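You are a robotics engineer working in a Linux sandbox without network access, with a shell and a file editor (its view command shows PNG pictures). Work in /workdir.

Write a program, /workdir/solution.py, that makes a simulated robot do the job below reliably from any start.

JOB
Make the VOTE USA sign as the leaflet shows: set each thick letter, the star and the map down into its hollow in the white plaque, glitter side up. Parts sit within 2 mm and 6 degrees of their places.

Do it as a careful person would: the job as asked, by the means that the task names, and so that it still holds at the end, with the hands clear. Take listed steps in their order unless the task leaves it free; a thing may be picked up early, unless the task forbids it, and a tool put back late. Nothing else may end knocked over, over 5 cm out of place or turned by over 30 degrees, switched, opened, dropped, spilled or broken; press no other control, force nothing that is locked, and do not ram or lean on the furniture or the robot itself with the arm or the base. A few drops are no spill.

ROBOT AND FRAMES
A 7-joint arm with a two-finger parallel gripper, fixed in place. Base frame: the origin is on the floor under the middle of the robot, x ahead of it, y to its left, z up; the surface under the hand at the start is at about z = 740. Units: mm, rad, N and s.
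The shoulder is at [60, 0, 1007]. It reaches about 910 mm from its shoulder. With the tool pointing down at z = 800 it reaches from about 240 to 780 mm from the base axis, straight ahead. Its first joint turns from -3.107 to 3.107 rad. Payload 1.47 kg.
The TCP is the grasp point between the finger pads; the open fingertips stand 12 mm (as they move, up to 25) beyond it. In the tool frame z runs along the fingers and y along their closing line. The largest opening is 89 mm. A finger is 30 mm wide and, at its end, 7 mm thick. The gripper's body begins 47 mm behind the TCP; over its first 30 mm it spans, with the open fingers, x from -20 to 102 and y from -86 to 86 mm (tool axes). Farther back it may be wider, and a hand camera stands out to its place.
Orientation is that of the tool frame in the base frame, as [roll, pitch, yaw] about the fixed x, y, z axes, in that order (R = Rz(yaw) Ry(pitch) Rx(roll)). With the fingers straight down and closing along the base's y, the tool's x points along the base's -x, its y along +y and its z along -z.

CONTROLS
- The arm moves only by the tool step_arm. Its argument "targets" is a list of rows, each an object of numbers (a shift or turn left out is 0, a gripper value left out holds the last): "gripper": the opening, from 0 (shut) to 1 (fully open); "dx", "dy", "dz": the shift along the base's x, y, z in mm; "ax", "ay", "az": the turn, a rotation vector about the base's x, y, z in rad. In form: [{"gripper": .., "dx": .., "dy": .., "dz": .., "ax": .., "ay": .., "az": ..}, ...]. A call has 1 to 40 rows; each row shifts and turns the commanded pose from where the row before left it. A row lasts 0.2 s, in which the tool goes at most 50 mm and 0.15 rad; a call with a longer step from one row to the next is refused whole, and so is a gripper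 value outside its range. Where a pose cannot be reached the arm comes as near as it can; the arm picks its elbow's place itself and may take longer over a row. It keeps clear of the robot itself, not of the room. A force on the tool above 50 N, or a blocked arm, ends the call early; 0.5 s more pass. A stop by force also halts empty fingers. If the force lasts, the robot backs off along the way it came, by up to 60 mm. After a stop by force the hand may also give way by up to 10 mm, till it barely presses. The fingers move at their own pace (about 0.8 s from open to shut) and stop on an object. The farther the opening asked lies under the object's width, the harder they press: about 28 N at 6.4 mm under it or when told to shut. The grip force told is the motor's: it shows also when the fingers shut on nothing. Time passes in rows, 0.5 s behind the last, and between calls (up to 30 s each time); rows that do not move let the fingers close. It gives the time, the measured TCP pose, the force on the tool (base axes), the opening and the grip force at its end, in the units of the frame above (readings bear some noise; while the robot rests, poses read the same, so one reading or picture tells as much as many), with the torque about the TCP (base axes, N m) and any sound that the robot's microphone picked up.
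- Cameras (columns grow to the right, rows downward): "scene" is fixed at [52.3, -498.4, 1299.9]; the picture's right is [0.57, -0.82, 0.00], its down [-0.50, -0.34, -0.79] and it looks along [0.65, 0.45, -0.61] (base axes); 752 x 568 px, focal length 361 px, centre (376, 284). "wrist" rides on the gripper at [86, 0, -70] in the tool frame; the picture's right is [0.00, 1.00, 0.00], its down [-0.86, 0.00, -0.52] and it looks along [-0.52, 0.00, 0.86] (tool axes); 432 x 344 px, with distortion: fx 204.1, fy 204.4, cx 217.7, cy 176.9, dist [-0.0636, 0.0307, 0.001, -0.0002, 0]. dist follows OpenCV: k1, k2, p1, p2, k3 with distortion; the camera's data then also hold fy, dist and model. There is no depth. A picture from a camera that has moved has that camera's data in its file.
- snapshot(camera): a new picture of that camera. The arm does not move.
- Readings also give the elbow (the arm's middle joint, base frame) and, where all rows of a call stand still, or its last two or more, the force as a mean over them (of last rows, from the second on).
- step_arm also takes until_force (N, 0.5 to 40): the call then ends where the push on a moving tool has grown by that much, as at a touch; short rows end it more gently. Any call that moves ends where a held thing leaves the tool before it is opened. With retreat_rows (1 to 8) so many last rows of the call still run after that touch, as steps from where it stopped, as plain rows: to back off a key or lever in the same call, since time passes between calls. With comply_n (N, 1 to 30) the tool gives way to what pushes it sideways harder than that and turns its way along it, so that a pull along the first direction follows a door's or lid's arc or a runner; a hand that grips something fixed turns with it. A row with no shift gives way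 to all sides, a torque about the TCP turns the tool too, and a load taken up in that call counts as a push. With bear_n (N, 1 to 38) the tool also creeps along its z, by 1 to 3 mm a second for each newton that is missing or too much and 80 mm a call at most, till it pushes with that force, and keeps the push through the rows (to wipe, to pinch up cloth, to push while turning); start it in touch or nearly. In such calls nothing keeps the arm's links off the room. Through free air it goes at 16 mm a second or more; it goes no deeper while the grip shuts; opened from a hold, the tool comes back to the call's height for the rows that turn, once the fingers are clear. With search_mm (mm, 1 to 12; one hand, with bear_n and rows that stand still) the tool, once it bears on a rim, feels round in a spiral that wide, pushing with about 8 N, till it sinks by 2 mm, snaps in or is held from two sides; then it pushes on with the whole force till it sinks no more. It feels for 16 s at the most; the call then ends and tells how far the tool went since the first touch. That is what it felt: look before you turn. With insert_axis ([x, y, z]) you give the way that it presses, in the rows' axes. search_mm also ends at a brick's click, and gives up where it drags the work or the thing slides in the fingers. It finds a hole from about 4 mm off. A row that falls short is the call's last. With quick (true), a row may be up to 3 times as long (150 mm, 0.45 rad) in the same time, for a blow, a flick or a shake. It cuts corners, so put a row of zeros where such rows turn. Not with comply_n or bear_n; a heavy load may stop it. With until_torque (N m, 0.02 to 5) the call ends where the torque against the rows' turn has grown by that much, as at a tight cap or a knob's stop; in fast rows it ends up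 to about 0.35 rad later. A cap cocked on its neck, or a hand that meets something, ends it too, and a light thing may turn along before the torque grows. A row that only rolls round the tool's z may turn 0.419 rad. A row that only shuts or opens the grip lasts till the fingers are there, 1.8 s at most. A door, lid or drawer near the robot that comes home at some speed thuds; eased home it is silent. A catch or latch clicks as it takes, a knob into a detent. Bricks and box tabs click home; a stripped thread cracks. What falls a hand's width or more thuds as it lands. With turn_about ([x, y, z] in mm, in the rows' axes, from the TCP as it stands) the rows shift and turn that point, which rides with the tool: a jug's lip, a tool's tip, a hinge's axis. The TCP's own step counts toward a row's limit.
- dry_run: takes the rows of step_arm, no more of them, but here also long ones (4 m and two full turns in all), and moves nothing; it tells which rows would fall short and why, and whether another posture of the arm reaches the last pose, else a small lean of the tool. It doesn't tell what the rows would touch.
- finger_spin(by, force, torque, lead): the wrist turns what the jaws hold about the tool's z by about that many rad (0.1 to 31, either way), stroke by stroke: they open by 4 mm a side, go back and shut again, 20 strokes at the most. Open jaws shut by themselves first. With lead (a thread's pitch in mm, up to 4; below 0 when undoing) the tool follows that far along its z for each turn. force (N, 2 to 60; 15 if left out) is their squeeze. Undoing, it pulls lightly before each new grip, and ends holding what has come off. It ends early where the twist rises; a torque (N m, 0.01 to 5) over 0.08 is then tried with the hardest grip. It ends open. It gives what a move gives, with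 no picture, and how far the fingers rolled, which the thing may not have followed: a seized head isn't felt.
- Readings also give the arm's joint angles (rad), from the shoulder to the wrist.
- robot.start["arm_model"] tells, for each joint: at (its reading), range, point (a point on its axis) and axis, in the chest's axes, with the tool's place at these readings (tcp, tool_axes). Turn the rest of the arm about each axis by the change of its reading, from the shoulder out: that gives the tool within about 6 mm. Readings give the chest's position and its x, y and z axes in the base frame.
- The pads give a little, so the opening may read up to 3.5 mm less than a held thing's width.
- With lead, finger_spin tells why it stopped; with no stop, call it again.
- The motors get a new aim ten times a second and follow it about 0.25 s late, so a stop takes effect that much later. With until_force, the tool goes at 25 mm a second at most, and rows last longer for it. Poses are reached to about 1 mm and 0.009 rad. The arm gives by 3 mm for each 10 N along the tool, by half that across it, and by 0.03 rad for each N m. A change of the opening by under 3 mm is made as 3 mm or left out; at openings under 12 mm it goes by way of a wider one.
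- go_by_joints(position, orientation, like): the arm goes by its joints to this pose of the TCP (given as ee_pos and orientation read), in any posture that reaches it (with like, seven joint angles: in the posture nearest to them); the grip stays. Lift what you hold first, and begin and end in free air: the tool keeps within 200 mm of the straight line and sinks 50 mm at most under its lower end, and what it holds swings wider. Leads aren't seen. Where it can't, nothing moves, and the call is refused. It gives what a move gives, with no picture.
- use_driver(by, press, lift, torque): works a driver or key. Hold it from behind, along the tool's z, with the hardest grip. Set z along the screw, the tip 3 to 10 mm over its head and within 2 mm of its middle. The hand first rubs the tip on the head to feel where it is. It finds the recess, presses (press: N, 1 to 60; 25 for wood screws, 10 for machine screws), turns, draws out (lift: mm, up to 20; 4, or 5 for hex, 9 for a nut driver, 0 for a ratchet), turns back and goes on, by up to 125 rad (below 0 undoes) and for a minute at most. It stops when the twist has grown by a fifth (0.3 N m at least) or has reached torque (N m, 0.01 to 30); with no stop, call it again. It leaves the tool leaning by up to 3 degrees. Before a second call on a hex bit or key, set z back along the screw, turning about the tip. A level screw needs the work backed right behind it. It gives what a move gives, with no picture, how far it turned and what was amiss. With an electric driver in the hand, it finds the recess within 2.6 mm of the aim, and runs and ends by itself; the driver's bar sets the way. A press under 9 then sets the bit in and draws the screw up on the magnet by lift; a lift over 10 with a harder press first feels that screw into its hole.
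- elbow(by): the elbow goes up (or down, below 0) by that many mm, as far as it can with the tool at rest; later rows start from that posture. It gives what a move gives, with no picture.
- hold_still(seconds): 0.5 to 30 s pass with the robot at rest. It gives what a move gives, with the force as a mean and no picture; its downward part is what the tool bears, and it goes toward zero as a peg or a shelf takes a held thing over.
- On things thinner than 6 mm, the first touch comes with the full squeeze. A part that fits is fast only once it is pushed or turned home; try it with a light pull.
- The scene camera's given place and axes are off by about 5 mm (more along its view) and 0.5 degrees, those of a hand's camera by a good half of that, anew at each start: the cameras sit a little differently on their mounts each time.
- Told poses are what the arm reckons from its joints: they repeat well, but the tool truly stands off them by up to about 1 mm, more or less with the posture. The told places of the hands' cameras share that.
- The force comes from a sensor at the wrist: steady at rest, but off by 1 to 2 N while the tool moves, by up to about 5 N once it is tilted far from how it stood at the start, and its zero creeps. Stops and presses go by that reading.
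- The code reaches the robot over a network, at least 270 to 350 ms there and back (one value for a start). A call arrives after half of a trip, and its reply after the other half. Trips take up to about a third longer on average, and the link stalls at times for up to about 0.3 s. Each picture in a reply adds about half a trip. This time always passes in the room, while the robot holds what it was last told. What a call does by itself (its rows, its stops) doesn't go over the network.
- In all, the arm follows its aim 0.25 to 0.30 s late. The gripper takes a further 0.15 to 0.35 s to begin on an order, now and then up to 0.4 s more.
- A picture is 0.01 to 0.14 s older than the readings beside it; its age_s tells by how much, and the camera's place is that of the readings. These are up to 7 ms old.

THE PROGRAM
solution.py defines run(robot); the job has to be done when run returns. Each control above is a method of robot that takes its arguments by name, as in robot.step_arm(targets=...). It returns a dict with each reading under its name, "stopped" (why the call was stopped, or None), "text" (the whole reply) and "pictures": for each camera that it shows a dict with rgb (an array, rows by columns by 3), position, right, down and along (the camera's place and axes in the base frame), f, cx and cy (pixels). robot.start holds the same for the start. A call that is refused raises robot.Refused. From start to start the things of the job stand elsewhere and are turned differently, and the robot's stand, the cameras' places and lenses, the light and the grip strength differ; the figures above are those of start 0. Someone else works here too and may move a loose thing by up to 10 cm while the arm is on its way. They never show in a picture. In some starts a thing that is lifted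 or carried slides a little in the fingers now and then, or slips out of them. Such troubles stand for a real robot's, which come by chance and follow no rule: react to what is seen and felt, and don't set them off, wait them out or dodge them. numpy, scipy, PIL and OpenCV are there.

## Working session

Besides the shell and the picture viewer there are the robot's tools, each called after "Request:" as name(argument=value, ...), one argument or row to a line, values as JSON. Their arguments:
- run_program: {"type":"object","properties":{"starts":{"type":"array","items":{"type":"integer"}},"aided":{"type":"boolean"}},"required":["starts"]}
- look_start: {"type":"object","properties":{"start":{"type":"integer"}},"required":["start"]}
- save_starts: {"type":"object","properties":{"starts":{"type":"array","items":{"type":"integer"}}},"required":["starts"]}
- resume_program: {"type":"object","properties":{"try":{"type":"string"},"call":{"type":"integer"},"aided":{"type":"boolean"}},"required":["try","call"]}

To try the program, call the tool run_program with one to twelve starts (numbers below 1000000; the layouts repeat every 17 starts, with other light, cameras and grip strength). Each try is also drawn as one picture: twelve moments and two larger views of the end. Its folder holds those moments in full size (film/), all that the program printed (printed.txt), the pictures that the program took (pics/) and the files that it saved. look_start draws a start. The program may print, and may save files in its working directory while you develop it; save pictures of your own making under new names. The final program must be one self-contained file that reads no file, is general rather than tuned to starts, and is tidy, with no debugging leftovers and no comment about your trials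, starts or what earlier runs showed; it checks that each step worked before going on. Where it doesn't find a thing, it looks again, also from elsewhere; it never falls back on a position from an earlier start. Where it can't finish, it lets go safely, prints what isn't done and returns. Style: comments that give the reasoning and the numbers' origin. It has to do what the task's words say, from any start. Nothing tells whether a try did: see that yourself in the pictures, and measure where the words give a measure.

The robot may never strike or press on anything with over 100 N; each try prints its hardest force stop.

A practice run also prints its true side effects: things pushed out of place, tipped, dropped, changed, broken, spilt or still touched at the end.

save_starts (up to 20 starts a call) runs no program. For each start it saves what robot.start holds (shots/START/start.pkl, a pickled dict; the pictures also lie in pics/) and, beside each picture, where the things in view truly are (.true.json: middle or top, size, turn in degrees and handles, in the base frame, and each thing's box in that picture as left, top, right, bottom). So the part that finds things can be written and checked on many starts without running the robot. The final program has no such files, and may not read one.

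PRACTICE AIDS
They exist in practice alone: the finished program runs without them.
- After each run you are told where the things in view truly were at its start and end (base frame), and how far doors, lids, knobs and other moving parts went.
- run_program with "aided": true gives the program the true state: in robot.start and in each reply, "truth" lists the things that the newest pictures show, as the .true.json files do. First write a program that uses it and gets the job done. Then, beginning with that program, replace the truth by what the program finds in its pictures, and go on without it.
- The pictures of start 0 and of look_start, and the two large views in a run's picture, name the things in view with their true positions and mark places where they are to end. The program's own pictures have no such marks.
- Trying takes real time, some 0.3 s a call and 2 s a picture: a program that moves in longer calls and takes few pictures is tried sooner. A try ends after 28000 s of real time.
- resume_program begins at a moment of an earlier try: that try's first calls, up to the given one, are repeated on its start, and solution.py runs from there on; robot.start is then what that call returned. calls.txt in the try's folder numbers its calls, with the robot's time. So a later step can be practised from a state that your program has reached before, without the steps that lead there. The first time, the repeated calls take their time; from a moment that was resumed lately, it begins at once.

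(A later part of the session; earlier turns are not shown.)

```bash
cd /workdir && wc -l dev/src/* && cat dev/build.sh && cat dev/src/80_job.py
```

```text
    19 dev/src/00_head.py
   180 dev/src/10_kit.py
   241 dev/src/20_view.py
    36 dev/src/30_plaque.py
    96 dev/src/40_room.py
   136 dev/src/50_parts.py
   154 dev/src/55_fallen.py
   244 dev/src/60_plan.py
   131 dev/src/70_arm.py
   772 dev/src/80_job.py
    81 dev/src/99_debug.py
  2090 total
cd /workdir/dev; if [ "$1" = final ]; then cat src/[0-8]*.py > ../solution.py; else cat src/*.py > ../solution.py; fi; python3 -m py_compile ../solution.py

# ---------------------------------------------------------------- the job

SURE = 0.7  # share of an outline that has to lie on edges for a thing to count as recognised
RELEASE = 3.0  # by which each pad opens from a seated part

# Where a part is tried in its hollow: the middle, then two rings of a lattice finer than the play.
# The third number turns it, in mm at its farthest point.
OFFSETS = np.array([(0, 0, 0), (0.7, 0, 0), (-0.7, 0, 0), (0, 0, 0.7), (0, 0, -0.7)]
                   + [(*(0.7 * unit(np.radians(angle))), 0) for angle in (60, 240, 120, 300)]
                   + [(*(1.3 * unit(np.radians(angle))), 0) for angle in (30, 210, 150, 330, 90, 270)])


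class GiveUp(Exception):
    """The job cannot go on."""


class Job:
    def __init__(self, robot):
        self.robot, self.arm = robot, Arm(robot)
        self.room = None
        self.plaque, self.top = None, 740.0 + PLAQUE_HEIGHT  # the top is measured by touch later
        self.loose = {}  # part: its last Sighting
        self.seated = []
        self.lost = {}  # part: near where it slipped out or leans
        self.overturned = {}  # part: the room that it takes up, as (shape, pose, top)
        self.given_up = set()  # lost parts that were not found again
        self.disturbed = False  # something has fallen on the plaque or been fetched from it
        self.hold = None

    # ------------------------------------------------------------ getting about

    def travel(self, goal):
        """Go to a pose by a free way; False if there is none or the arm was stopped."""
        arm, carrying = self.arm, self.hold is not None
        arm.lean = np.zeros(3)
        way = self.room.route(arm.aim, goal, arm.opening, carrying)
        return way is not None and all(arm.go(pose, step=20 if carrying else 40) for pose in way)

    @property
    def level(self):
        """The height of travel; it clears a lost part that has fallen on top of others."""
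        return self.room.z + HOVER + (22 if self.lost else 0)

    def hover(self, poses):
        return np.where(np.arange(5) == 2, self.level, poses)

    def look_down(self, xy, higher=0, skip=0, slant=(0, 0)):
        """A view from as straight above a point, or as near to a slant, as the room allows; or None."""
        target = np.r_[xy[:2], self.room.z + PART_HEIGHT]
        poses = self.room.viewpoints(target, self.level + higher, self.arm.camera, self.arm.aim[3], slant)
        for pose in poses[skip::10][:4]:
            if self.travel(pose):
                if self.arm.opening < FULL_OPENING - 3:
                    self.arm.open_to(FULL_OPENING)
                return self.arm.look()
        return None

    def things(self, but=None):
        """What lies on the table, as (shape, pose, top)."""
        return ([(PLAQUE, self.plaque, self.top)]
                + [(part, self.home(part), self.seated_top) for part in self.seated if part is not but]
                + [(part, seen.pose, seen.top) for part, seen in self.loose.items() if part is not but]
                + [thing for part, thing in self.overturned.items() if part is not but and part in self.lost])

    def home(self, part):
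        return compose(self.plaque, part.home)

    @property
    def seated_top(self):
        return self.top - HOLLOW_DEPTH + PART_HEIGHT

    # ------------------------------------------------------------ learning the place

    def spot_plaque(self):
        """The plaque's rough pose. The arm may hide it from the fixed camera, so it turns and looks."""
        arm = self.arm
        scene = View(self.robot.start["pictures"]["scene"])
        for turn in (None, 1.3, 0, -1.3, -2.5, 2.5):
            if turn is not None:
                arm.go(np.r_[arm.aim[:3], bearing(arm.aim) - turn, 0])
                scene = View(self.robot.snapshot(camera="scene")["pictures"]["scene"])
            pose, score = max((spot_plaque(view, (350, 0), 550, self.top) for view in (scene, arm.look())),
                              key=lambda found: found[1])
            if score > 0.4:
                return pose
        raise GiveUp("the plaque was not found")

    def circle_plaque(self):
        """Views from high above the plaque, all round; they give its pose and a first calibration."""
        arm = self.arm
        high = self.top + 285  # the fingertips pass over the leaflet
        arm.lift_to(max(high, arm.aim[2]))
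        for _ in range(3):
            outward = bearing(self.plaque)
            spot = np.r_[self.plaque[:2] - 30 * unit(outward), high]
            side = np.sign(bearing(arm.aim) - arm.aim[3]) or 1
            views = []
            for turn in (2.4, 1.4, 0.45, -0.45, -1.4, -2.4):
                arm.go(np.r_[spot, outward - side * turn, 0])
                views.append(arm.look())
            self.plaque, _ = spot_plaque(views[-1], self.plaque, 130, self.top)
            plaque, _, mount, shares = calibrate(views, self.plaque, self.top, arm.mount, (10, 6, 3, 2))
            if shares.min() > 0.6:  # otherwise it was moved between the views
                self.plaque, arm.mount = plaque, mount
                for view in views:
                    view.set_mount(mount)
                return views
        raise GiveUp("the plaque could not be measured")

    def measure_room(self, views):
        """Find the table's front, then go along it, looking ahead, to its end; then the leaflet."""
        arm, z = self.arm, self.top - PLAQUE_HEIGHT
        front = find_front(views, self.plaque, z)
        if front is None:
            raise GiveUp("the table's edge was not found")
        end, u, along = None, 0.0, []
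        for _ in range(4):
            for turn in (-0.35, 0.35):  # two views, so that the fingers hide nothing in both
                pose = unwound(np.r_[placed([u, 130], front), arm.aim[2], front[2] + np.pi + turn, 0])
                pose[3] = bearing(pose) + np.clip(pose[3] - bearing(pose), -2.4, 2.4)
                if reachable(pose):
                    arm.go(pose)
                    along.append(arm.look())
            end = find_end(views + along, front, self.plaque, z)
            room_left = 350 if end is None else local(end[:2], front)[0] - u
            if room_left < 280:
                break
            u += room_left - 230
        if end is None:
            end = compose(front, [u + 230, 0, 0])  # the table goes on farther than the arm can reach
        self.room = Room(end, z, find_leaflet(views + along, end, z))

    def feel(self, places, height):
        """The height that the shut fingers feel at one of these places, within 10 mm; or None."""
        arm, tip = self.arm, fingertip(0)
        poses = unwound([np.r_[xy[:2], height + tip, arm.aim[3] + turn, 0]
                         for xy in places for turn in np.radians(np.arange(0, 360, 15))])
        poses = poses[reachable(poses) & (self.room.clearance(poses, 0) > TIGHT)]
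        for pose in poses[np.argsort(abs(poses[:, 3] - arm.aim[3]), kind="stable")][:3]:
            arm.open_to(0)
            if self.travel(self.hover(pose)):
                arm.lift_to(pose[2] + 10)
                touched = not arm.lower_to(pose[2] - 10, step=1.5)
                height = arm.position[2] - tip
                self.let_go(0)
                return height if touched else None
        return None

    def touch_plaque(self):
        """Feel the plaque's height, on the bare strip between its two rows."""
        top = self.feel(placed([[-20, 0], [-70, 0], [30, 0]], self.plaque), self.top)
        if top is not None:
            self.top, self.room.z = top, top - PLAQUE_HEIGHT
        return top is not None

    def refine_camera(self, high_views):
        """Add close views of both ends of the plaque, from either side, to the calibration."""
        arm, views = self.arm, []
        arm.lift_to(self.room.z + 110)
        arm.open_to(FULL_OPENING)
        for turn, x in ((1.5, -60), (1.5, 60), (0, 0), (-1.5, 60), (-1.5, -60)):
            pose = np.r_[placed([x, 0], self.plaque), self.room.z + 110, 0, 0]
            pose[3] = bearing(pose) + turn * np.sign(high_views[-1].hand[1][1, 0] or 1)
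            if reachable(pose) and self.room.clearance(pose, FULL_OPENING) > MARGIN and self.travel(pose):
                views.append(arm.look())
        plaque, _, mount, shares = calibrate(high_views + views, self.plaque, self.top, arm.mount, (5, 3, 2, 2))
        if len(views) < 2 or shares.min() < 0.6:
            return False
        self.plaque, arm.mount = plaque, mount
        return True

    def learn_place(self):
        self.plaque = self.spot_plaque()
        for _ in range(3):
            views = self.circle_plaque()
            self.measure_room(views)
            if self.touch_plaque() and self.refine_camera(views):
                return
        raise GiveUp("the camera could not be calibrated")

    # ------------------------------------------------------------ keeping track of things

    def track_plaque(self, view):
        """Measure the plaque anew in this view; if it has been moved, find it. False if that fails."""
        empty = [part for part in PARTS if part not in self.seated]
        pose, top, (seen, matched) = fit_plaque([view], self.plaque, self.top, empty)
        if matched < 0.5 * seen or seen < 40:
            pose, _ = spot_plaque(view, self.plaque, 130, self.top)
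            pose, top, (seen, matched) = fit_plaque([view], pose, self.top, empty)
        if matched < 0.5 * seen or seen < 40:
            return False
        self.plaque = pose
        return True

    def review_plaque(self):
        """Measure the plaque anew from high enough to see it whole, even if it has been moved."""
        for skip in (0, 4, 8):
            view = self.look_down(self.plaque, 150, skip)
            if view and self.track_plaque(view):
                return
        raise GiveUp("the plaque was not found again")

    def missing(self):
        return [part for part in PARTS if part not in self.seated and part not in self.loose]

    def recognise(self, view, xy, half, res):
        """Bring the loose parts within half of a point up to date. Gives the places where something
        looks like a part without being recognised, the likeliest first."""
        top = self.room.z + PART_HEIGHT
        grid, matches = match_parts(view, [part for part in PARTS if part not in self.seated], xy, half, top, res)
        on_table = ((self.room.inset(grid.xy) > 0) & (self.room.gap(grid.points) > 5)
                    & (PLAQUE.distance(grid.points, self.plaque) > 0))
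        found, likeness = [], 0
        for part, (score, yaw) in matches.items():
            pose, best = grid.peak(score * on_table, yaw)
            if best > 0.3:
                found.append((part, fit_part([view], part, pose, top)))
            # The pale star and map match about 0.2 lower than the letters.
            likeness = np.maximum(likeness, (score + (0 if part.gold else 0.2)) * on_table)
        taken = []
        for part, seen in sorted(found, key=lambda pair: -pair[1].share):
            if seen.share > SURE and all(np.linalg.norm(seen.pose[:2] - other) > 20 for other in taken):
                self.loose = {other: known for other, known in self.loose.items()
                              if np.linalg.norm(known.pose[:2] - seen.pose[:2]) > 20}
                self.loose[part] = seen
                self.lost.pop(part, None)
                taken.append(seen.pose[:2])
        for shape, pose, _ in self.things():
            likeness = likeness * (shape.distance(grid.points, pose) > 12)
        places = []
        while np.max(likeness) > 0.55:
            place, _ = grid.peak(likeness, likeness)
            places.append(place[:2])
            likeness *= np.linalg.norm(grid.xy - place[:2], axis=-1) > 35
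        return places

    def search(self, wanted):
        """Look over the table until the wanted parts are found; then closely at doubtful places."""
        spots = [(u, v) for row, u in enumerate(np.arange(-90, -OWN_LENGTH, -180))
                 for v in ((90, 230, 370) if row == 0 else (220, 80) if row % 2 else (80, 220))]
        doubtful = []
        for spot in placed(np.array(spots, float), self.room.table):
            if not set(wanted) & set(self.missing()):
                return
            view = self.look_down(spot, 100)
            doubtful += self.recognise(view, spot, 150, 1.5) if view else []
        visited = []
        for place in doubtful:
            known = visited + [seen.pose[:2] for seen in self.loose.values()]
            if set(wanted) & set(self.missing()) and all(np.linalg.norm(xy - place) > 25 for xy in known):
                visited.append(place)
                view = self.look_down(place)
                if view:
                    self.recognise(view, place, 60, 1.0)

    def locate(self, part):
        """A fresh view from above in which the part is recognised, or None."""
        for _ in range(4):
            if part not in self.loose:
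                self.search([part])
            if part not in self.loose:
                return None
            xy = self.loose.pop(part).pose[:2]
            for skip, half in ((0, 60), (3, 120)):  # the second view is from elsewhere, against glare
                view = self.look_down(xy, 20 * skip, skip)
                if view:
                    self.recognise(view, xy, half, 1.0)
                if part in self.loose:
                    if skip == 0 and np.linalg.norm(self.loose[part].pose[:2] - xy) < 15:
                        return view
                    break
        return None

    # ------------------------------------------------------------ choosing grips

    def grip_costs(self, grips, pose, underside, slack, things):
        """Tool poses for these grips on a part at this pose, and how awkward each is (inf: impossible)."""
        poses = tool_for(grips.tool, pose, underside)
        openings = grips.width + 2 * slack
        room = np.minimum(self.room.clearance(poses, openings), self.room.clearance(self.hover(poses), openings))
        cost = np.full(len(poses), np.inf)
        good = reachable(poses) & (room > TIGHT) & (openings < FULL_OPENING)
        fingers = finger_gap(poses[good], openings[good], things)
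        cost[good] = np.where(fingers > 2, 4 / np.maximum(fingers, 1) + 15 / room[good], np.inf)
        return poses, cost

    def setting_costs(self, part):
        """The grips that can set a part into its hollow, what each costs there, and the part's turn
        against the hollow (other than 0 only for a symmetric part)."""
< truncated lines 305-461 >
...om.z)
        if not self.travel(self.hover(goal)):
            return False
        arm.lift_to(goal[2] + PART_HEIGHT + 12)
        arm.lower_to(goal[2] - 4)
        if arm.position[2] > goal[2] + PART_HEIGHT - 3:  # it stands on something
            arm.lift_to(self.level)
            return False
        self.loose[self.hold.part] = Sighting(pose, self.room.z + PART_HEIGHT, 1)
        self.let_go(self.hold.opening + 2 * SLACK)
        return True

    def insert(self, twist):
        """Set the held part into its hollow; False if it does not go in.

        The errors of sight and arm together are about as large as the clearance, and the plaque is
        too light to be searched on under pressure. So the part is lowered with a light touch, and
        lifted and moved a little for as long as it lands on the rim.
        """
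        arm, part, taken, views = self.arm, self.hold.part, self.hold, []

        def goal(offset=(0, 0, 0)):
            x, y, turn = offset
            pose = self.home(part) + np.r_[turned([x, y], arm.aim[3]), twist + turn / part.radius]
            return self.tool_at(pose, self.top - HOLLOW_DEPTH)

        def sight():
            views.append(arm.look())
            self.hold = fit_hold(views[-2:], taken)
            face = self.hold.top_face(views[-1])
            top = at_height(placed(part.outer, face), face[3])
            return self.track_plaque(views[-1].without(np.vstack([top, top - [0, 0, PART_HEIGHT]])))

        for _ in range(3):
            over = self.hover(goal())
            if not (self.travel(over) and sight()):
                return False
            if np.linalg.norm(self.hover(goal()) - over) < 5:
                break
        floor = goal()[2]
        arm.move(goal() + [0, 0, HOLLOW_DEPTH + 16, 0, 0])
        arm.lower_to(floor + HOLLOW_DEPTH + 2.5)
        for count, offset in enumerate(OFFSETS):
            if count % 5 == 0 and not sight():
                break
            arm.settle(goal(offset), self.hold.origin)
            arm.lower_to(floor - 3, step=1)
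            over_rim = arm.position[2] - floor - HOLLOW_DEPTH
            if over_rim < -2.5:
                self.seated.append(part)
                self.let_go(self.hold.opening + 1.5 + 2 * RELEASE)
                return True
            if abs(over_rim) > 1.5:  # the part has slid in the fingers and has to be taken anew
                break
            arm.lift_to(arm.position[2] + 2)
        arm.lift_to(self.level)
        return False

    def is_seated(self, part):
        """A part that leans on the rim of its hollow stands at least 3 mm too high in the middle."""
        top = self.feel([self.home(part)], self.seated_top)
        return top is not None and abs(top - self.seated_top) < 2

    def confirm(self, part):
        if not self.is_seated(part):
            self.seated.remove(part)
            self.lost[part] = self.home(part)[:2]

    def shift(self, part, view):
        """Carry a part to a roomy spot; False if there is no way to."""
        seen = self.loose[part]
        grip = self.shifting_grip(part, seen, grips_of(part, SHIFTING_TILTS, SHIFTING_TIPS))
        if grip is None or next(self.roomy_poses(part, seen, *grip), None) is None:
            return False
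        if self.pick(part, view, *grip):
            self.put_away(itertools.chain(self.roomy_poses(part, seen, *grip), [seen.pose]))
        return True

    def drag(self, part):
        """Pull a part that the open fingers cannot get at towards the open; False if there is no way to."""
        arm, seen, plan = self.arm, self.loose[part], self.dragging_way(part)
        if plan is None:
            return False
        pose, way = plan
        arm.open_to(0)
        if not self.travel(self.hover(pose)):
            return False
        arm.settle(pose)
        if not arm.lower_to(pose[2] - 6, step=1.5) and arm.position[2] < pose[2] + 4:
            arm.lift_to(arm.aim[2] - 2)  # about 6 N, as the arm gives
            arm.move(arm.aim + np.r_[way, 0, 0, 0], step=5)
            self.loose[part] = seen._replace(pose=seen.pose + np.r_[way, 0])
        arm.lift_to(self.level)
        return True

    def make_room(self, part, view):
        """Move a part to where it can be gripped; False if there is no way to."""
        return self.shift(part, view) or self.drag(part)

    def move_neighbour(self, part, xy, within):
        """Move the nearest part that may be in the way of the one at xy; False if none can be moved."""
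        distance = {other: np.linalg.norm(seen.pose[:2] - xy) for other, seen in self.loose.items() if other is not part}
        for other in sorted(distance, key=distance.get):
            view = distance[other] < within and self.locate(other)
            if view and self.make_room(other, view):
                return True
        return False

    def put_away(self, poses):
        """Set the held part down at the first of these poses that works."""
        if not any(self.set_down(pose) for pose in poses):
            raise GiveUp("a part could not be set down")

    # ------------------------------------------------------------ mishaps

    def after_slip(self):
        """Note where the held part got lost. If it still hangs in the fingers, set it down first."""
        arm = self.arm
        self.lost[self.hold.part], self.disturbed = arm.position[:2], True
        arm.open_to(0)
        if arm.opening > 4:
            arm.lower_to(self.room.z + fingertip(0))
        self.let_go(arm.opening + 1.5 + 2 * RELEASE)

    def catch(self, part, shape, seen, tilts=SHIFTING_TILTS):
        """Take up a fallen part as if it had this level shape; False if it was not caught.

        It may lean, so the fingers open wide and go down by touch, as deep as its neighbours allow.
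        """
        arm = self.arm
        grips = (self.shifting_grip(part, seen, grips_of(shape, tilts, tips), slack)
                 for tips, slack in itertools.product((3.5, 7.5, 11.5), (2 * SLACK, SLACK)))
        grip = next(filter(None, grips), None)
        if grip is None or self.room.inset(seen.pose[:2]) < 0:
            return False
        pose, width = grip
        opening = width + 2 * SLACK
        if finger_gap(pose[None], np.array([opening + 2 * SLACK]), self.things(but=part))[0] > 2:
            opening += 2 * SLACK
        arm.open_to(opening)
        if not self.travel(self.hover(pose)):
            return False
        self.disturbed = True
        narrow = max(width - 14, 0)  # no farther, since the fingertips swing down as they shut
        if not arm.lower_to(pose[2]):
            arm.lift_to(arm.position[2] + 1 + fingertip(narrow) - fingertip(opening))
        arm.open_to(narrow)
        if abs(arm.opening - width) > 10:
            self.let_go(opening)
            return False
        arm.grip()
        self.lift(part, seen)
        return True

    def retrieve(self, part, seen, drop):
        """Take a part that is still face up off what it lies on, and set it on the table, on its
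        lowest corner; False if it was not caught."""
        if not self.catch(part, part, seen):
            return False
        arm, hold = self.arm, self.hold
        self.hold = hold._replace(origin=hold.origin - drop * arm.rotation[2])
        tool = self.tool_at(seen.pose, seen.top - PART_HEIGHT - drop)
        self.put_away(self.roomy_poses(part, seen._replace(top=seen.top - drop), tool, hold.opening + 1.5))
        del self.lost[part]
        return True

    def turn_up(self, part, body):
        """Bring a part one step nearer to lying face up on the table; False if it was not caught.

        From wherever it is, it is carried to open table. If it lies flat on its face, the hand tilts
        from one side to the other on the way, which stands it up. If it stands, it is pushed over.
        """
        arm, (shape, seen) = self.arm, stand_in(part, body)
        turning = body.axes[2, 2] < -0.96 and self.catch(part, shape, seen, TURNING_TILTS)
        if not (turning or self.catch(part, shape, seen)):
            return False
        tilt = sum(TURNING_TILTS) - arm.aim[4] if turning else arm.aim[4]
        back = -np.sign(body.axes[:, 2] @ arm.rotation[:, 1]) * is_standing(body)  # along the tool's y
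        if not any(self.travel(self.hover(pose)) for pose in self.righting_poses(part, tilt, 28 * back)):
            raise GiveUp("there is no room to turn a part over")
        arm.lower_to(self.room.z + 20)
        self.lost[part] = (arm.position + arm.rotation @ self.hold.origin)[:2]
        self.let_go(self.hold.opening + 2 * SLACK)
        if back:
            height = np.ptp(prism(part, 2)[0] @ body.axes[2])
            self.push_over(self.lost[part], back * arm.rotation[:2, 1], height)
        return True

    def push_over(self, xy, way, height):
        """Tip a standing part onto its back. The finger rises as the face does, or the part would slide."""
        arm = self.arm
        pose = np.r_[xy - (PART_HEIGHT / 2 + FINGER_END + 5) * way, self.room.z + height - 14 + fingertip(0), arm.aim[3], 0]
        arm.open_to(0)
        if self.travel(self.hover(pose)) and arm.lower_to(pose[2]):
            arm.move(pose + np.r_[24 * way, 17, 0, 0], step=2, until_force=2 * TOUCH)
        arm.lift_to(self.level)

    def examine(self, part, xy):
        """The Body of a lost part near this point, from slanting views all round; or None."""
        views = [self.look_down(xy, 0, slant=0.55 * unit(self.room.table[2] + angle)) for angle in np.arange(5) * 1.26]
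        views = [view for view in views if view]
        if len(views) < 3:
            return None
        body = Traces(views, xy, self.room, self.things(but=part)).find(part, 25)
        return body if body.score > (0.35 if part.gold else 0.25) else None

    def fetch(self, part, views, centre, ruled_out):
        """Look in these views for a part that does not lie face up on the table, and help it on."""
        for seen in spot_fallen(views, part, centre, self.room.z, self.things()):
            if self.retrieve(part, *upright(part, seen)):
                return True
        xy = Traces(views, centre, self.room, self.things()).find(part, 130, ruled_out).middle[:2]
        body = self.examine(part, xy)
        if body is None:
            ruled_out.append(xy)
            return False
        points = prism(part, 2)[0] @ body.axes.T
        hull = Shape(cv2.convexHull(points[:, :2].copy())[:, 0])
        self.overturned[part] = hull, np.r_[body.middle[:2], 0], body.middle[2] + points[:, 2].max()
        return self.turn_up(part, body) or self.move_neighbour(part, body.middle[:2], 70)

    def rescue(self, part):
        """Find a lost part and bring it nearer to lying on the table; False if it is not found."""
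        xy = self.lost[part]
        self.overturned.pop(part, None)
        self.arm.lift_to(self.level)
        self.review_plaque()
        if np.linalg.norm(xy - self.home(part)[:2]) < 15 and self.is_seated(part):  # it fell into place
            self.seated.append(part)
            del self.lost[part]
            return True
        ruled_out = []
        for turn, centre in enumerate((xy, xy, *placed([[-65, 0], [65, 0]], self.plaque))):
            views = []
            for aside in 45 * unit(0.7 * turn + np.arange(4) * np.pi / 2):
                view = self.look_down(centre + aside, 30)
                if view:
                    views.append(view)
                    self.recognise(view, centre, 130, 1.5)
                if part not in self.lost:
                    return True
            if views and self.fetch(part, views, centre, ruled_out):
                return True
            if turn == 0:  # it may have rolled off
                self.search([part])
            if part not in self.lost:
                return True
        return False

    # ------------------------------------------------------------ the work

    def attempt(self, part):
        """Bring a part one step nearer to its hollow; False if nothing can be done for it."""
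        last = self.loose[part].pose if part in self.loose else self.plaque
        view = self.locate(part)
        if view is None:  # it may lean, or lie on something
            self.lost.setdefault(part, last[:2])
            return part not in self.given_up
        grip, seen = self.setting_grip(part), self.loose[part]
        if grip is None:
            return self.make_room(part, view) or self.move_neighbour(part, seen.pose[:2], 150)
        pose, width, twist = grip
        if self.pick(part, view, pose, width):
            if not self.insert(twist):
                self.put_away(itertools.chain(self.roomy_poses(part, seen, pose, width), [seen.pose]))
                self.review_plaque()
            else:
                self.confirm(part)
        return True

    def place(self, part):
        """Work on a part until it sits in its hollow; whatever slips out on the way is fetched first."""
        for _ in range(20):
            fallen = [other for other in self.lost if other not in self.given_up]
            try:
                if fallen and not self.rescue(fallen[0]):
                    self.given_up.add(fallen[0])
                elif not fallen and not self.attempt(part):
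                    return
            except Slipped:
                self.after_slip()
            if part in self.seated:
                return

    def check_again(self):
        """Feel the seated parts again, since what fell or was fetched may have loosened one."""
        self.review_plaque()
        for part in list(self.seated):
            self.confirm(part)
        self.disturbed = False

    def work(self):
        self.learn_place()
        self.search(PARTS)
        for turn in range(4):  # a part that was out of reach or out of sight may be found by now
            before = set(self.seated)
            self.given_up.clear()
            for part in PARTS:
                if part not in self.seated:
                    self.place(part)
            if self.disturbed:
                self.check_again()
            if len(self.seated) == len(PARTS) or (turn > 0 and set(self.seated) == before):
                return

    def withdraw(self):
        """Leave nothing in the fingers, and take the hand up from the work."""
        arm = self.arm
        if self.hold:
            arm.gripped = None
            arm.lower_to(self.room.z + fingertip(0))
            self.let_go(arm.opening + 1.5 + 2 * RELEASE)
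        if self.room:
            arm.lift_to(max(self.level, arm.aim[2]))
            self.look_down(self.plaque, 150)


def run(robot):
    job = Job(robot)
    try:
        job.work()
    except (GiveUp, robot.Refused) as reason:
        print("Stopped:", reason)
    job.withdraw()
    left = [part.name for part in PARTS if part not in job.seated]
    print("Not in the plaque: " + ", ".join(left) if left else "All nine parts sit in their hollows.")
```

```bash
cd /workdir && cat dev/src/70_arm.py && cat dev/src/99_debug.py && cat dev/droptest3.py
```

```text
# ---------------------------------------------------------------- the arm

TOUCH = 3.5  # N; the force reading is off by up to 2 N while the tool moves
COARSE = 0.75  # the arm rounds its aim to steps of 1 mm and 0.009 rad, so it may miss by this much


class Slipped(Exception):
    """The held part has left the fingers."""


class Arm:
    """Moves by tool poses. step_arm only takes steps from the last commanded pose, so that is kept."""

    def __init__(self, robot):
        self.robot, self.reading = robot, robot.start
        self.mount = np.zeros(6)
        self.lean = np.zeros(3)  # a small turn on top of the aim, see settle
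        self.gripped = None  # the opening at which a part is held
        # The last joint tells on which side of its stop the wrist is.
        self.aim = np.r_[0, 0, 0, bearing(self.position) - self.reading["joint angles"][6], 0]
        self.aim, self.aim_axes = self.pose, self.rotation
        told = robot.start["pictures"]["wrist"]["position"]
        self.camera = (np.asarray(told) - self.position) @ self.rotation

    @property
    def position(self):
        return np.array(self.reading["ee_pos"], float)

    @property
    def rotation(self):
        return Rotation.from_euler("xyz", self.reading["orientation"]).as_matrix()

    @property
    def opening(self):
        return self.reading["opening"]

    @property
    def pose(self):
        axes = self.rotation
        return np.r_[self.position, self.aim[3] + wrap(yaw_of(axes) - self.aim[3]), np.arcsin(axes[2, 0])]

    def leaning_axes(self, pose):
        return Rotation.from_rotvec(self.lean).as_matrix() @ tool_axes(pose)

    def move(self, goal, step=40.0, **options):
        """Go straight to a pose; False if the arm was stopped or fell short."""
        goal = np.array(goal, float)
        change = goal - self.aim
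        count = int(max(np.linalg.norm(change[:3]) / step, np.linalg.norm(change[3:]) / 0.13)) + 1
        rows = []
        for pose in np.linspace(self.aim, goal, count + 1)[1:]:
            axes = self.leaning_axes(pose)
            turn = Rotation.from_matrix(axes @ self.aim_axes.T).as_rotvec()
            rows.append(dict(zip(("dx", "dy", "dz", "ax", "ay", "az"),
                                 map(float, np.r_[pose[:3] - self.aim[:3], turn]))))
            self.aim, self.aim_axes = pose, axes
        rows.append({})  # the arm follows its aim late
        return all(self.take(self.robot.step_arm(targets=rows[first:first + 40], **options))
                   for first in range(0, len(rows), 40))

    def take(self, reading):
        """Take in the reply to a move; False if the arm was stopped or fell short."""
        self.reading = reading
        short = reading["stopped"] or "out of reach" in reading["text"]
        if short:  # the commanded pose is now where the tool got to
            self.aim, self.aim_axes = self.pose, self.rotation
        if self.gripped and (self.opening < self.gripped - 8 or "left the tool" in str(short)):
            raise Slipped
        return not short

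    def go(self, goal, step=40.0):
        """A long move, in stages. As the hand turns, the elbow wanders sideways by about 0.15 rad
        for each rad; unless it is raised again in between, the forearm ends up against the wall."""
        stages = int(np.linalg.norm(goal[3:] - self.aim[3:]) / 0.8) + 1
        for pose in np.linspace(self.aim, goal, stages + 1)[1:]:
            arrived = self.move(pose, step)
            sideways = unit(bearing(wrist_of(self.pose)[0]) + np.pi / 2)
            if abs((self.reading["elbow"] - SHOULDER)[:2] @ sideways) > 30:
                self.take(self.robot.elbow(by=300))
            if not arrived:
                return False
        return True

    def lift_to(self, z):
        return self.move(np.r_[self.aim[:2], z, self.aim[3:]], step=15)

    def lower_to(self, z, step=2.0):
        """Go down gently; False if something was touched before."""
        aim = self.aim
        if self.move(np.r_[aim[:2], z, aim[3:]], step=step, until_force=TOUCH):
            return True
        # After a touch the commanded pose stays on the rows' line.
        self.aim, self.aim_axes = np.r_[aim[:2], self.position[2], aim[3:]], self.leaning_axes(aim)
        return False

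    def settle(self, goal, point=None):
        """Bring x, y and yaw to the goal's, as nearly as the arm's steps allow.

        A point well beyond the TCP can be placed between the steps, by leaning the tool by a degree
        at most: one step of turn moves the underside of a held part by only 0.3 mm.
        """
        fine = point is not None
        point = point if fine else np.zeros(3)
        for _ in range(8):
            lever = self.rotation @ point
            miss = (goal[:3] + tool_axes(goal) @ point - self.position - lever) * [1, 1, 0]
            turn = goal[3] - self.pose[3]
            turn = turn if abs(turn) > 0.0055 else 0
            if np.linalg.norm(miss) < (0.25 if fine else COARSE) and not turn:
                return
            miss += np.cross(self.lean, lever) * [1, 1, 0]  # as it would be without the lean
            if np.linalg.norm(miss) > COARSE:
                self.lean, shift = np.zeros(3), 0.8 * miss
            else:
                self.lean, shift = np.cross(lever, miss) / max(lever @ lever, 1), np.zeros(3)
            if not self.move(self.aim + np.r_[shift, turn, 0]):
                return

    def open_to(self, opening):
        self.gripped = None
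        self.reading = self.robot.step_arm(targets=[{"gripper": float(min(opening / FULL_OPENING, 1))}])

    def grip(self):
        self.open_to(0)
        self.gripped = self.opening

    def look(self):
        picture = self.robot.snapshot(camera="wrist")["pictures"]["wrist"]
        return View(picture, self.mount, (self.position, self.rotation, self.opening))

import pickle, time, sys, traceback, inspect
np.set_printoptions(suppress=True, precision=2, linewidth=200)
LOG=[]; OUT=open('notes.txt','w'); CTX={}
def note(*a):
    j=CTX.get('job')
    print('%5.0f'%(j.arm.reading['time'] if j else 0),*[round(float(x),2) if isinstance(x,(float,np.floating)) else x for x in a],file=OUT,flush=True)
def callers(n=3): 
    f=sys._getframe(2); o=[]
    while f and len(o)<n:
        if f.f_code.co_name not in('g','<genexpr>'): o.append(f.f_code.co_name)
        f=f.f_back
    return '/'.join(o)
def look(self):
    if self.reading['time']>5000 or len(LOG)>450: raise RuntimeError('too long')
    r=self.robot.snapshot(camera='wrist'); j=CTX['job']
    tag=callers()
    LOG.append(dict(tag=tag,pic=r['pictures']['wrist'],truth=r.get('truth'),mount=self.mount,r={k:v for k,v in self.reading.items() if k not in('pictures','truth')},hold=j.hold and (j.hold.part.name,)+tuple(j.hold[1:]),top=j.top,plaque=j.plaque,seated=[p.name for p in j.seated],loose={p.name:tuple(s) for p,s in j.loose.items()},room=j.room and (j.room.table,j.room.z,j.room.leaflet)))
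    note('#%d'%(len(LOG)-1),tag,self.pose)
    return View(r['pictures']['wrist'], self.mount, (self.position, self.rotation, self.opening))
Arm.look=look
_move=Arm.move
def move(self,goal,*a,**k):
    c=callers(3); j=CTX['job']; CTX['n']=CTX.get('n',0)+c.startswith('settle')
    if 'lower_to/insert' in c and j.hold: CTX['s']=turned((self.position+self.rotation@j.hold.origin)[:2]-j.home(j.hold.part)[:2],-self.pose[3])
    try: ok=_move(self,goal,*a,**k)
    except Slipped:
        note('SLIP',j.hold and j.hold.part.name,c,self.pose,self.opening,self.reading['stopped']); raise
    st=self.reading['stopped'] or ''
    if 'leant' in self.reading['text']: note('STOP LEANT',c,self.pose,self.reading['joint angles'],[x for x in self.reading['text'].split('\n') if 'leant' in x])
    if 'lower_to/insert' in c and k.get('step')==1 and j.hold:
        p=self.position+self.rotation@j.hold.origin; h=j.home(j.hold.part); yaw=self.pose[3]+j.hold.heading
        per=2*np.pi/j.hold.part.symmetry
        note('TOUCH',j.hold.part.name,'%.2f %.2f %.2f %.2f'%(*turned(p[:2]-h[:2],-self.pose[3]),np.degrees((yaw-h[2]+per/2)%per-per/2),p[2]-j.top+6),CTX.pop('n',0),'hold %.2f %.2f %.2f %.4f'%(*j.hold.origin,j.hold.heading),'' if 'changed by' in st else st[:200] or 'NOSTOP')
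    elif not ok and not ('changed by' in st and ('feel' in c or 'set_down' in c)): note('STOP',c,self.pose-goal,self.reading['force'],self.opening,st[:200],'reach' if 'out of reach' in self.reading['text'] else '')
    if c.startswith('drag'): note('  dragmove',self.pose-goal,self.reading['force'])
    return ok
Arm.move=move
def spy(name,show=lambda r:r,quiet=lambda r:False):
    if not hasattr(Job,name): return
    f=getattr(Job,name)
    def g(self,*a,**k):
        r=f(self,*a,**k)
        if not quiet(r): note('  ',name,*[x.name for x in a if isinstance(x,Part)],show(r))
        return r
    setattr(Job,name,g)
_fit=fit_part
def fit_part(views,part,*a,**k):
    r=_fit(views,part,*a,**k); c=callers(1); j=CTX['job']
    if c=='recognise': CTX.setdefault('f',[]).append('%s%.2f'%(part.name,r.share))
    else: note('   fit',c,part.name,relative(r.pose,j.arm.pose[[0,1,3]])*[1,1,57.3],r.top-j.top,r.share)
    return r
_fh=fit_hold
def fit_hold(views,hold):
    r=_fh(views,hold); note('   hold',r.origin-hold.origin,57.3*(r.heading-hold.heading)); return r
spy('recognise',lambda r:(len(r),' '.join(CTX.pop('f',[]))))
for n in 'check_again pick insert is_seated shift set_down setting_grip shifting_grip rescue retrieve drag dragging_way catch turn_up move_neighbour'.split(): spy(n)
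spy('feel',lambda r:r and r-CTX['job'].top); spy('track_plaque',quiet=lambda r:r); spy('travel',quiet=lambda r:r); spy('locate',quiet=lambda r:r)
_sf=spot_fallen
def spot_fallen(views,part,centre,z,th):
    r=_sf(views,part,centre,z,th); t=[t for l in LOG[-len(views):] for t in l['truth'] or [] if 'thick' in t['name'] and (' %s letter'%part.name.lower() in t['name'] or part.name in t['name'])]
    LOG[-1]['fallen']=(part.name,len(views),centre)
    note('FALLEN',part.name,t and (t[0]['centre'],t[0]['yaw'],t[0]['tilt']),*['(%.0f %.0f %.0f y%.0f l%.0f s%.2f)'%(*s.pose[:2],s.top-8,np.degrees(s.pose[2]),57*np.linalg.norm(s.lean),s.share) for s in r[:3]]); return r
spot_fallen=spot_fallen
_find=Traces.find
def find(self,part,half,*a):
    r=_find(self,part,half,*a); n=len(self.eyes); t=[t for l in LOG[-n:] for t in l['truth'] or [] if 'thick' in t['name'] and (' %s letter'%part.name.lower() in t['name'] or part.name in t['name'])]
    LOG[-1]['body']=(part.name,n,self.grid.xy.mean((0,1)),half)
    note('BODY',part.name,half,n,t and (t[0]['centre'],t[0]['tilt']),'->',r.middle.round(),'%.0f s%.2f'%(np.degrees(np.arccos(np.clip(r.axes[2,2],-1,1))),r.score)); return r
Traces.find=find
_init=Job.__init__
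def init(self,robot):
    CTX['job']=self; _init(self,robot)
Job.__init__=init
_run=run
def run(robot):
    try: _run(robot)
    except Exception: traceback.print_exc(); traceback.print_exc(file=OUT)
    finally:
        j=CTX['job']; note('END',''.join(p.name for p in j.seated),j.top,'cpu',time.process_time())
        pickle.dump(LOG,open('log.pkl','wb'))

# development only: overturns some parts on the open table and lets the rescue put that right
_att=Job.attempt; DROPPED=set()
def attempt(self,part):
    k=PARTS.index(part); arm=self.arm
    if part not in DROPPED:
        DROPPED.add(part); rng=np.random.default_rng(int(self.plaque[0]*1000)+len(DROPPED))
        if k%3==CTX.setdefault('third',int(round(self.plaque[1]))%3) and self.locate(part):
            seen=self.loose.pop(part); self.lost[part]=seen.pose[:2]
            if self.catch(part,part,seen,TURNING_TILTS):
                up=arm.rotation[2]
                any(self.travel(self.hover(pose)) for pose in self.righting_poses(part,sum(TURNING_TILTS)-arm.aim[4],0))
                arm.lower_to(self.room.z+20); up=arm.rotation@up; xy=(arm.position+arm.rotation@self.hold.origin)[:2]+8*up[:2]
                self.let_go(self.hold.opening+10); self.lost[part]=xy; kind='stand'
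                if rng.random()<.6:
                    for d in (1,-1):
                        g=unwound(np.r_[xy,self.level,arm.aim[3]+d*np.pi/2,0])
                        if reachable(g) and self.travel(g): self.push_over(xy,up[:2]/np.linalg.norm(up[:2]),36); kind='flip'; break
                note('DROP',part.name,kind); self.disturbed=False
            return True
    return _att(self,part)
Job.attempt=attempt
Job.check_again=lambda self: None
```

```bash
cd /workdir && sed -n 300,465p dev/src/80_job.py
```

```text
    def setting_grip(self, part):
        """The best grip by which a part can be taken where it lies and set into its hollow:
        (tool pose, width, turn of the part against its hollow), or None."""
        grips, there, twists = self.setting_costs(part)
        poses, here = self.grip_costs(grips, self.loose[part].pose, self.room.z, SLACK, self.things(but=part))
        if not np.isfinite(here).any():
            return None
        k = np.argmin(here + there)
        return poses[k], grips.width[k], twists[k]

    def shifting_grip(self, part, seen, grips, slack=SLACK):
        """The best of these grips by which a part can be taken where it is seen: (tool pose, width), or None."""
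        poses, cost = self.grip_costs(grips, seen.pose, seen.top - PART_HEIGHT, slack, self.things(but=part))
        cost += 4 * abs(grips.tool[:, 4]) - 0.4 * grips.firmness + 0.02 * grips.width
        cost += 25 * np.cross(seen.lean, tool_axes(poses)[..., 1])[:, 2] ** 2  # the sides that still stand upright
        k = np.argmin(cost)
        return (poses[k], grips.width[k]) if np.isfinite(cost[k]) else None

    def roomy_poses(self, part, seen, tool, width):
        """Poses on free table, the best first, to which a part that is gripped with the tool at this
        pose can be carried, and where it can then be taken by a grip that sets it into its hollow."""
        others = self.things(but=part)
        spots = placed(corners(np.arange(60 - OWN_LENGTH, -60, 15), np.arange(55, 330, 15), [self.room.z]), self.room.table)
        free = np.min([shape.distance(spots, pose) for shape, pose, _ in others], 0) - part.radius
        free = np.minimum(free, self.room.gap(spots) - part.radius - 10)
        cost = 0.01 * np.linalg.norm(spots[:, :2] - self.plaque[:2], axis=1) + 100 / np.clip(free, 1, 40)
        # Left of the plaque it would lie among the next job's things.
        cost += 3 * (local(spots, self.room.table)[:, 0] < local(self.plaque[:2], self.room.table)[0])
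        grips, there, _ = self.setting_costs(part)
        inner = np.r_[local(tool[:2], seen.pose), tool[2] - seen.top + PART_HEIGHT, tool[3] - seen.pose[2], tool[4]]
        now = Grip(inner[None], np.array([width]), None)
        tried = []
        for spot in spots[np.argsort(cost)][np.sort(cost) < 20]:
            if any(np.linalg.norm(spot - other) < 40 for other in tried):
                continue
            tried.append(spot)
            poses = [np.r_[spot[:2], yaw] for yaw in np.radians(np.arange(0, 360, 20))]
            costs = [self.grip_costs(now, pose, self.room.z, SLACK, others)[1][0]
                     + np.min(there + self.grip_costs(grips, pose, self.room.z, SLACK + 3, others)[1], initial=np.inf)
                     + 0.2 * abs(wrap(pose[2] + inner[3] - bearing(spot))) for pose in poses]
            for k in np.argsort(costs)[:min(np.isfinite(costs).sum(), 3)]:
                if self.room.route(self.hover(tool), self.hover(tool_for(inner, poses[k], 0)), width, True):
                    yield poses[k]
                    break

    def righting_poses(self, part, tilt, aside):
        """Tool poses with this tilt, the best first, at which the held part can be set on open table
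        and has room to fall over by aside along the tool's y."""
        room, others = self.room, self.things(but=part)
        spots = placed(corners(np.arange(70 - OWN_LENGTH, -70, 20), np.arange(70, 330, 20), [room.z]), room.table)
        poses = unwound([np.r_[spot[:2], room.z + 36, yaw, tilt] for spot in spots for yaw in np.arange(0, 6.2, 0.26)])
        poses = poses[reachable(poses) & reachable(self.hover(poses)) & reachable(poses * [1, 1, 1, 1, 0])]
        places = to_base(poses, np.array([[0, -aside / 2, 22], [0, aside, 22]]))
        free = np.min([shape.distance(places, pose) for shape, pose, _ in others]
                      + [room.gap(places) - 30, room.inset(places[..., :2]) - 20], (0, 2))
        gap = np.minimum(room.clearance(poses, 60), room.clearance(poses * [1, 1, 1, 1, 0], 60))
        cost = (300 / np.clip(free - part.radius, 1, 45) + 0.5 * abs(poses[:, 3] - self.arm.aim[3])
                + 0.01 * np.linalg.norm(poses[:, :2] - self.arm.aim[:2], axis=1))
        good = (gap > TIGHT) & (free > part.radius)
        return poses[good][np.argsort(cost[good])][::10]

    def dragging_way(self, part):
        """How a fingertip on its top can pull a part towards the open: (tool pose, shift), or None."""
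        seen, others, room = self.loose[part], self.things(but=part), self.room
        steps = np.linspace(0, 1, 14)[:, None, None]
        ways = np.vstack([length * unit(room.table[2] + np.radians(np.arange(0, 360, 10)))
                          for length in (40, 80, 130)])
        swept = at_height(placed(trace(part.outer, 4)[0], seen.pose) + (steps * ways)[:, :, None], room.z)
        near = np.min([shape.distance(swept, pose) for shape, pose, _ in others], 0).min(-1)
        wall, edge = room.gap(swept).min(-1), room.inset(swept[..., :2]).min(-1)
        far = np.linalg.norm(swept.mean(2)[..., :2] - SHOULDER[:2], axis=-1)
        ease = np.minimum(wall, 80) + 2 * np.minimum(near, 20) - 0.5 * np.maximum(far - 680, 0)
        gain = ease[-1] - ease[0] - 0.05 * np.linalg.norm(ways, axis=1)
        for gap, enough in ((near, 3), (wall, 5), (edge, 15)):
            gain[(gap < np.minimum(gap[0], enough) - 0.5).any(0)] = 0
        # The fingers' lowest edge bears on the part behind its middle, so that it cannot tip forward.
        core = placed(part.core, seen.pose)
        poses = np.array([(0, 0, 0, yaw, tilt) for yaw in room.table[2] + np.radians(np.arange(0, 360, 2.5))
                          for tilt in DRAGGING_TILTS])
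        lowest = np.stack([-np.sign(poses[:, 4]) * FINGER_WIDTH / 2, 0 * poses[:, 4], 0 * poses[:, 4] + fingertip(0)], 1)
        poses[:, :3] = [0, 0, seen.top] - np.einsum("nij,nj->ni", tool_axes(poses), lowest)

        def gaps(poses):
            return np.where(reachable(poses), room.clearance(poses, 0), 0)

        for way in ways[np.argsort(-gain)[:np.sum(gain > 5)]]:
            spots = placed([(-6, aside) for aside in (0, -2.5, 2.5, -5, 5)], np.r_[seen.pose[:2], np.arctan2(*way[::-1])])
            spots = core[np.argmin(np.linalg.norm(core - spots[:, None], axis=-1), 1)]
            starts = unwound(np.vstack([poses + np.r_[spot, 0, 0, 0] for spot in spots]))
            starts = starts[gaps(starts) > TIGHTEST]
            track = starts + steps * np.r_[way, 0, 0, 0]
            gap = gaps(np.concatenate([track, self.hover(track[[0, -1]])])).min(0)
            good = (gap > TIGHTEST) & (finger_gap(starts, 0 * gap, others) > 2)
            if good.any():
                aside = abs(local(starts[:, :2], seen.pose * [1, 1, 0] + [0, 0, np.arctan2(*way[::-1])])[:, 1])
                return starts[good][np.argmax((np.minimum(gap, 20) - 5 * abs(starts[:, 4]) - 0.2 * aside)[good])], way
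        return None

    # ------------------------------------------------------------ handling

    def pick(self, part, top_view, pose, width):
        """Take a part with the tool at this pose; False if it is not where it was or was not caught."""
        arm, seen = self.arm, self.loose[part]
        arm.open_to(width + 2 * SLACK)
        if not self.travel(self.hover(pose)):
            return False
        again = fit_part([top_view, arm.look()], part, seen.pose, seen.top, play=0.3)
        if again.share < 0.4 or np.linalg.norm(again.pose[:2] - seen.pose[:2]) > 1.5:
            return False
        arm.lift_to(pose[2] + 20)
        arm.settle(pose)
        down = arm.lower_to(pose[2])
        close = fit_part([arm.look()], part, again.pose, again.top)
        if not down or close.share < 0.3 or np.linalg.norm(close.pose[:2] - again.pose[:2]) > 3:
            arm.lift_to(self.level)
            return False
        arm.grip()
        if abs(arm.opening + 1.5 - width) > 4:
            self.let_go(width + 2 * SLACK)
            return False
        level = arm.pose[[0, 1, 3]]  # the pads centre the part between them and partly square it
        found, planned = relative(again.pose, level), relative(seen.pose, pose[[0, 1, 3]])
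        held = compose(level, [found[0], planned[1], planned[2] + wrap(found[2] - planned[2]) / 2])
        del self.loose[part]
        self.lift(part, seen._replace(pose=held))
        return True

    def lift(self, part, seen):
        arm = self.arm
        origin = np.r_[seen.pose[:2], seen.top - PART_HEIGHT] - arm.position
        self.hold = Hold(part, origin @ arm.rotation, seen.pose[2] - arm.pose[3], arm.opening)
        arm.lift_to(self.level)

    def let_go(self, opening):
        self.hold = None
        self.arm.open_to(opening)
        self.arm.lift_to(self.level)

    def tool_at(self, pose, underside):
        """The tool pose that brings the held part to this pose, with its underside at this height."""
        tool = np.r_[0, 0, 0, pose[2] - self.hold.heading, self.arm.aim[4]]
        tool[:3] = np.r_[pose[:2], underside] - tool_axes(tool) @ self.hold.origin
        return unwound(tool)

    def set_down(self, pose):
        """Set the held part on the table at this pose; False if that cannot be done."""
        arm, goal = self.arm, self.tool_at(pose, self.room.z)
        if not self.travel(self.hover(goal)):
            return False
        arm.lift_to(goal[2] + PART_HEIGHT + 12)
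        arm.lower_to(goal[2] - 4)
        if arm.position[2] > goal[2] + PART_HEIGHT - 3:  # it stands on something
            arm.lift_to(self.level)
            return False
        self.loose[self.hold.part] = Sighting(pose, self.room.z + PART_HEIGHT, 1)
        self.let_go(self.hold.opening + 2 * SLACK)
        return True

    def insert(self, twist):
        """Set the held part into its hollow; False if it does not go in.

        The errors of sight and arm together are about as large as the clearance, and the plaque is
        too light to be searched on under pressure. So the part is lowered with a light touch, and
        lifted and moved a little for as long as it lands on the rim.
        """
```

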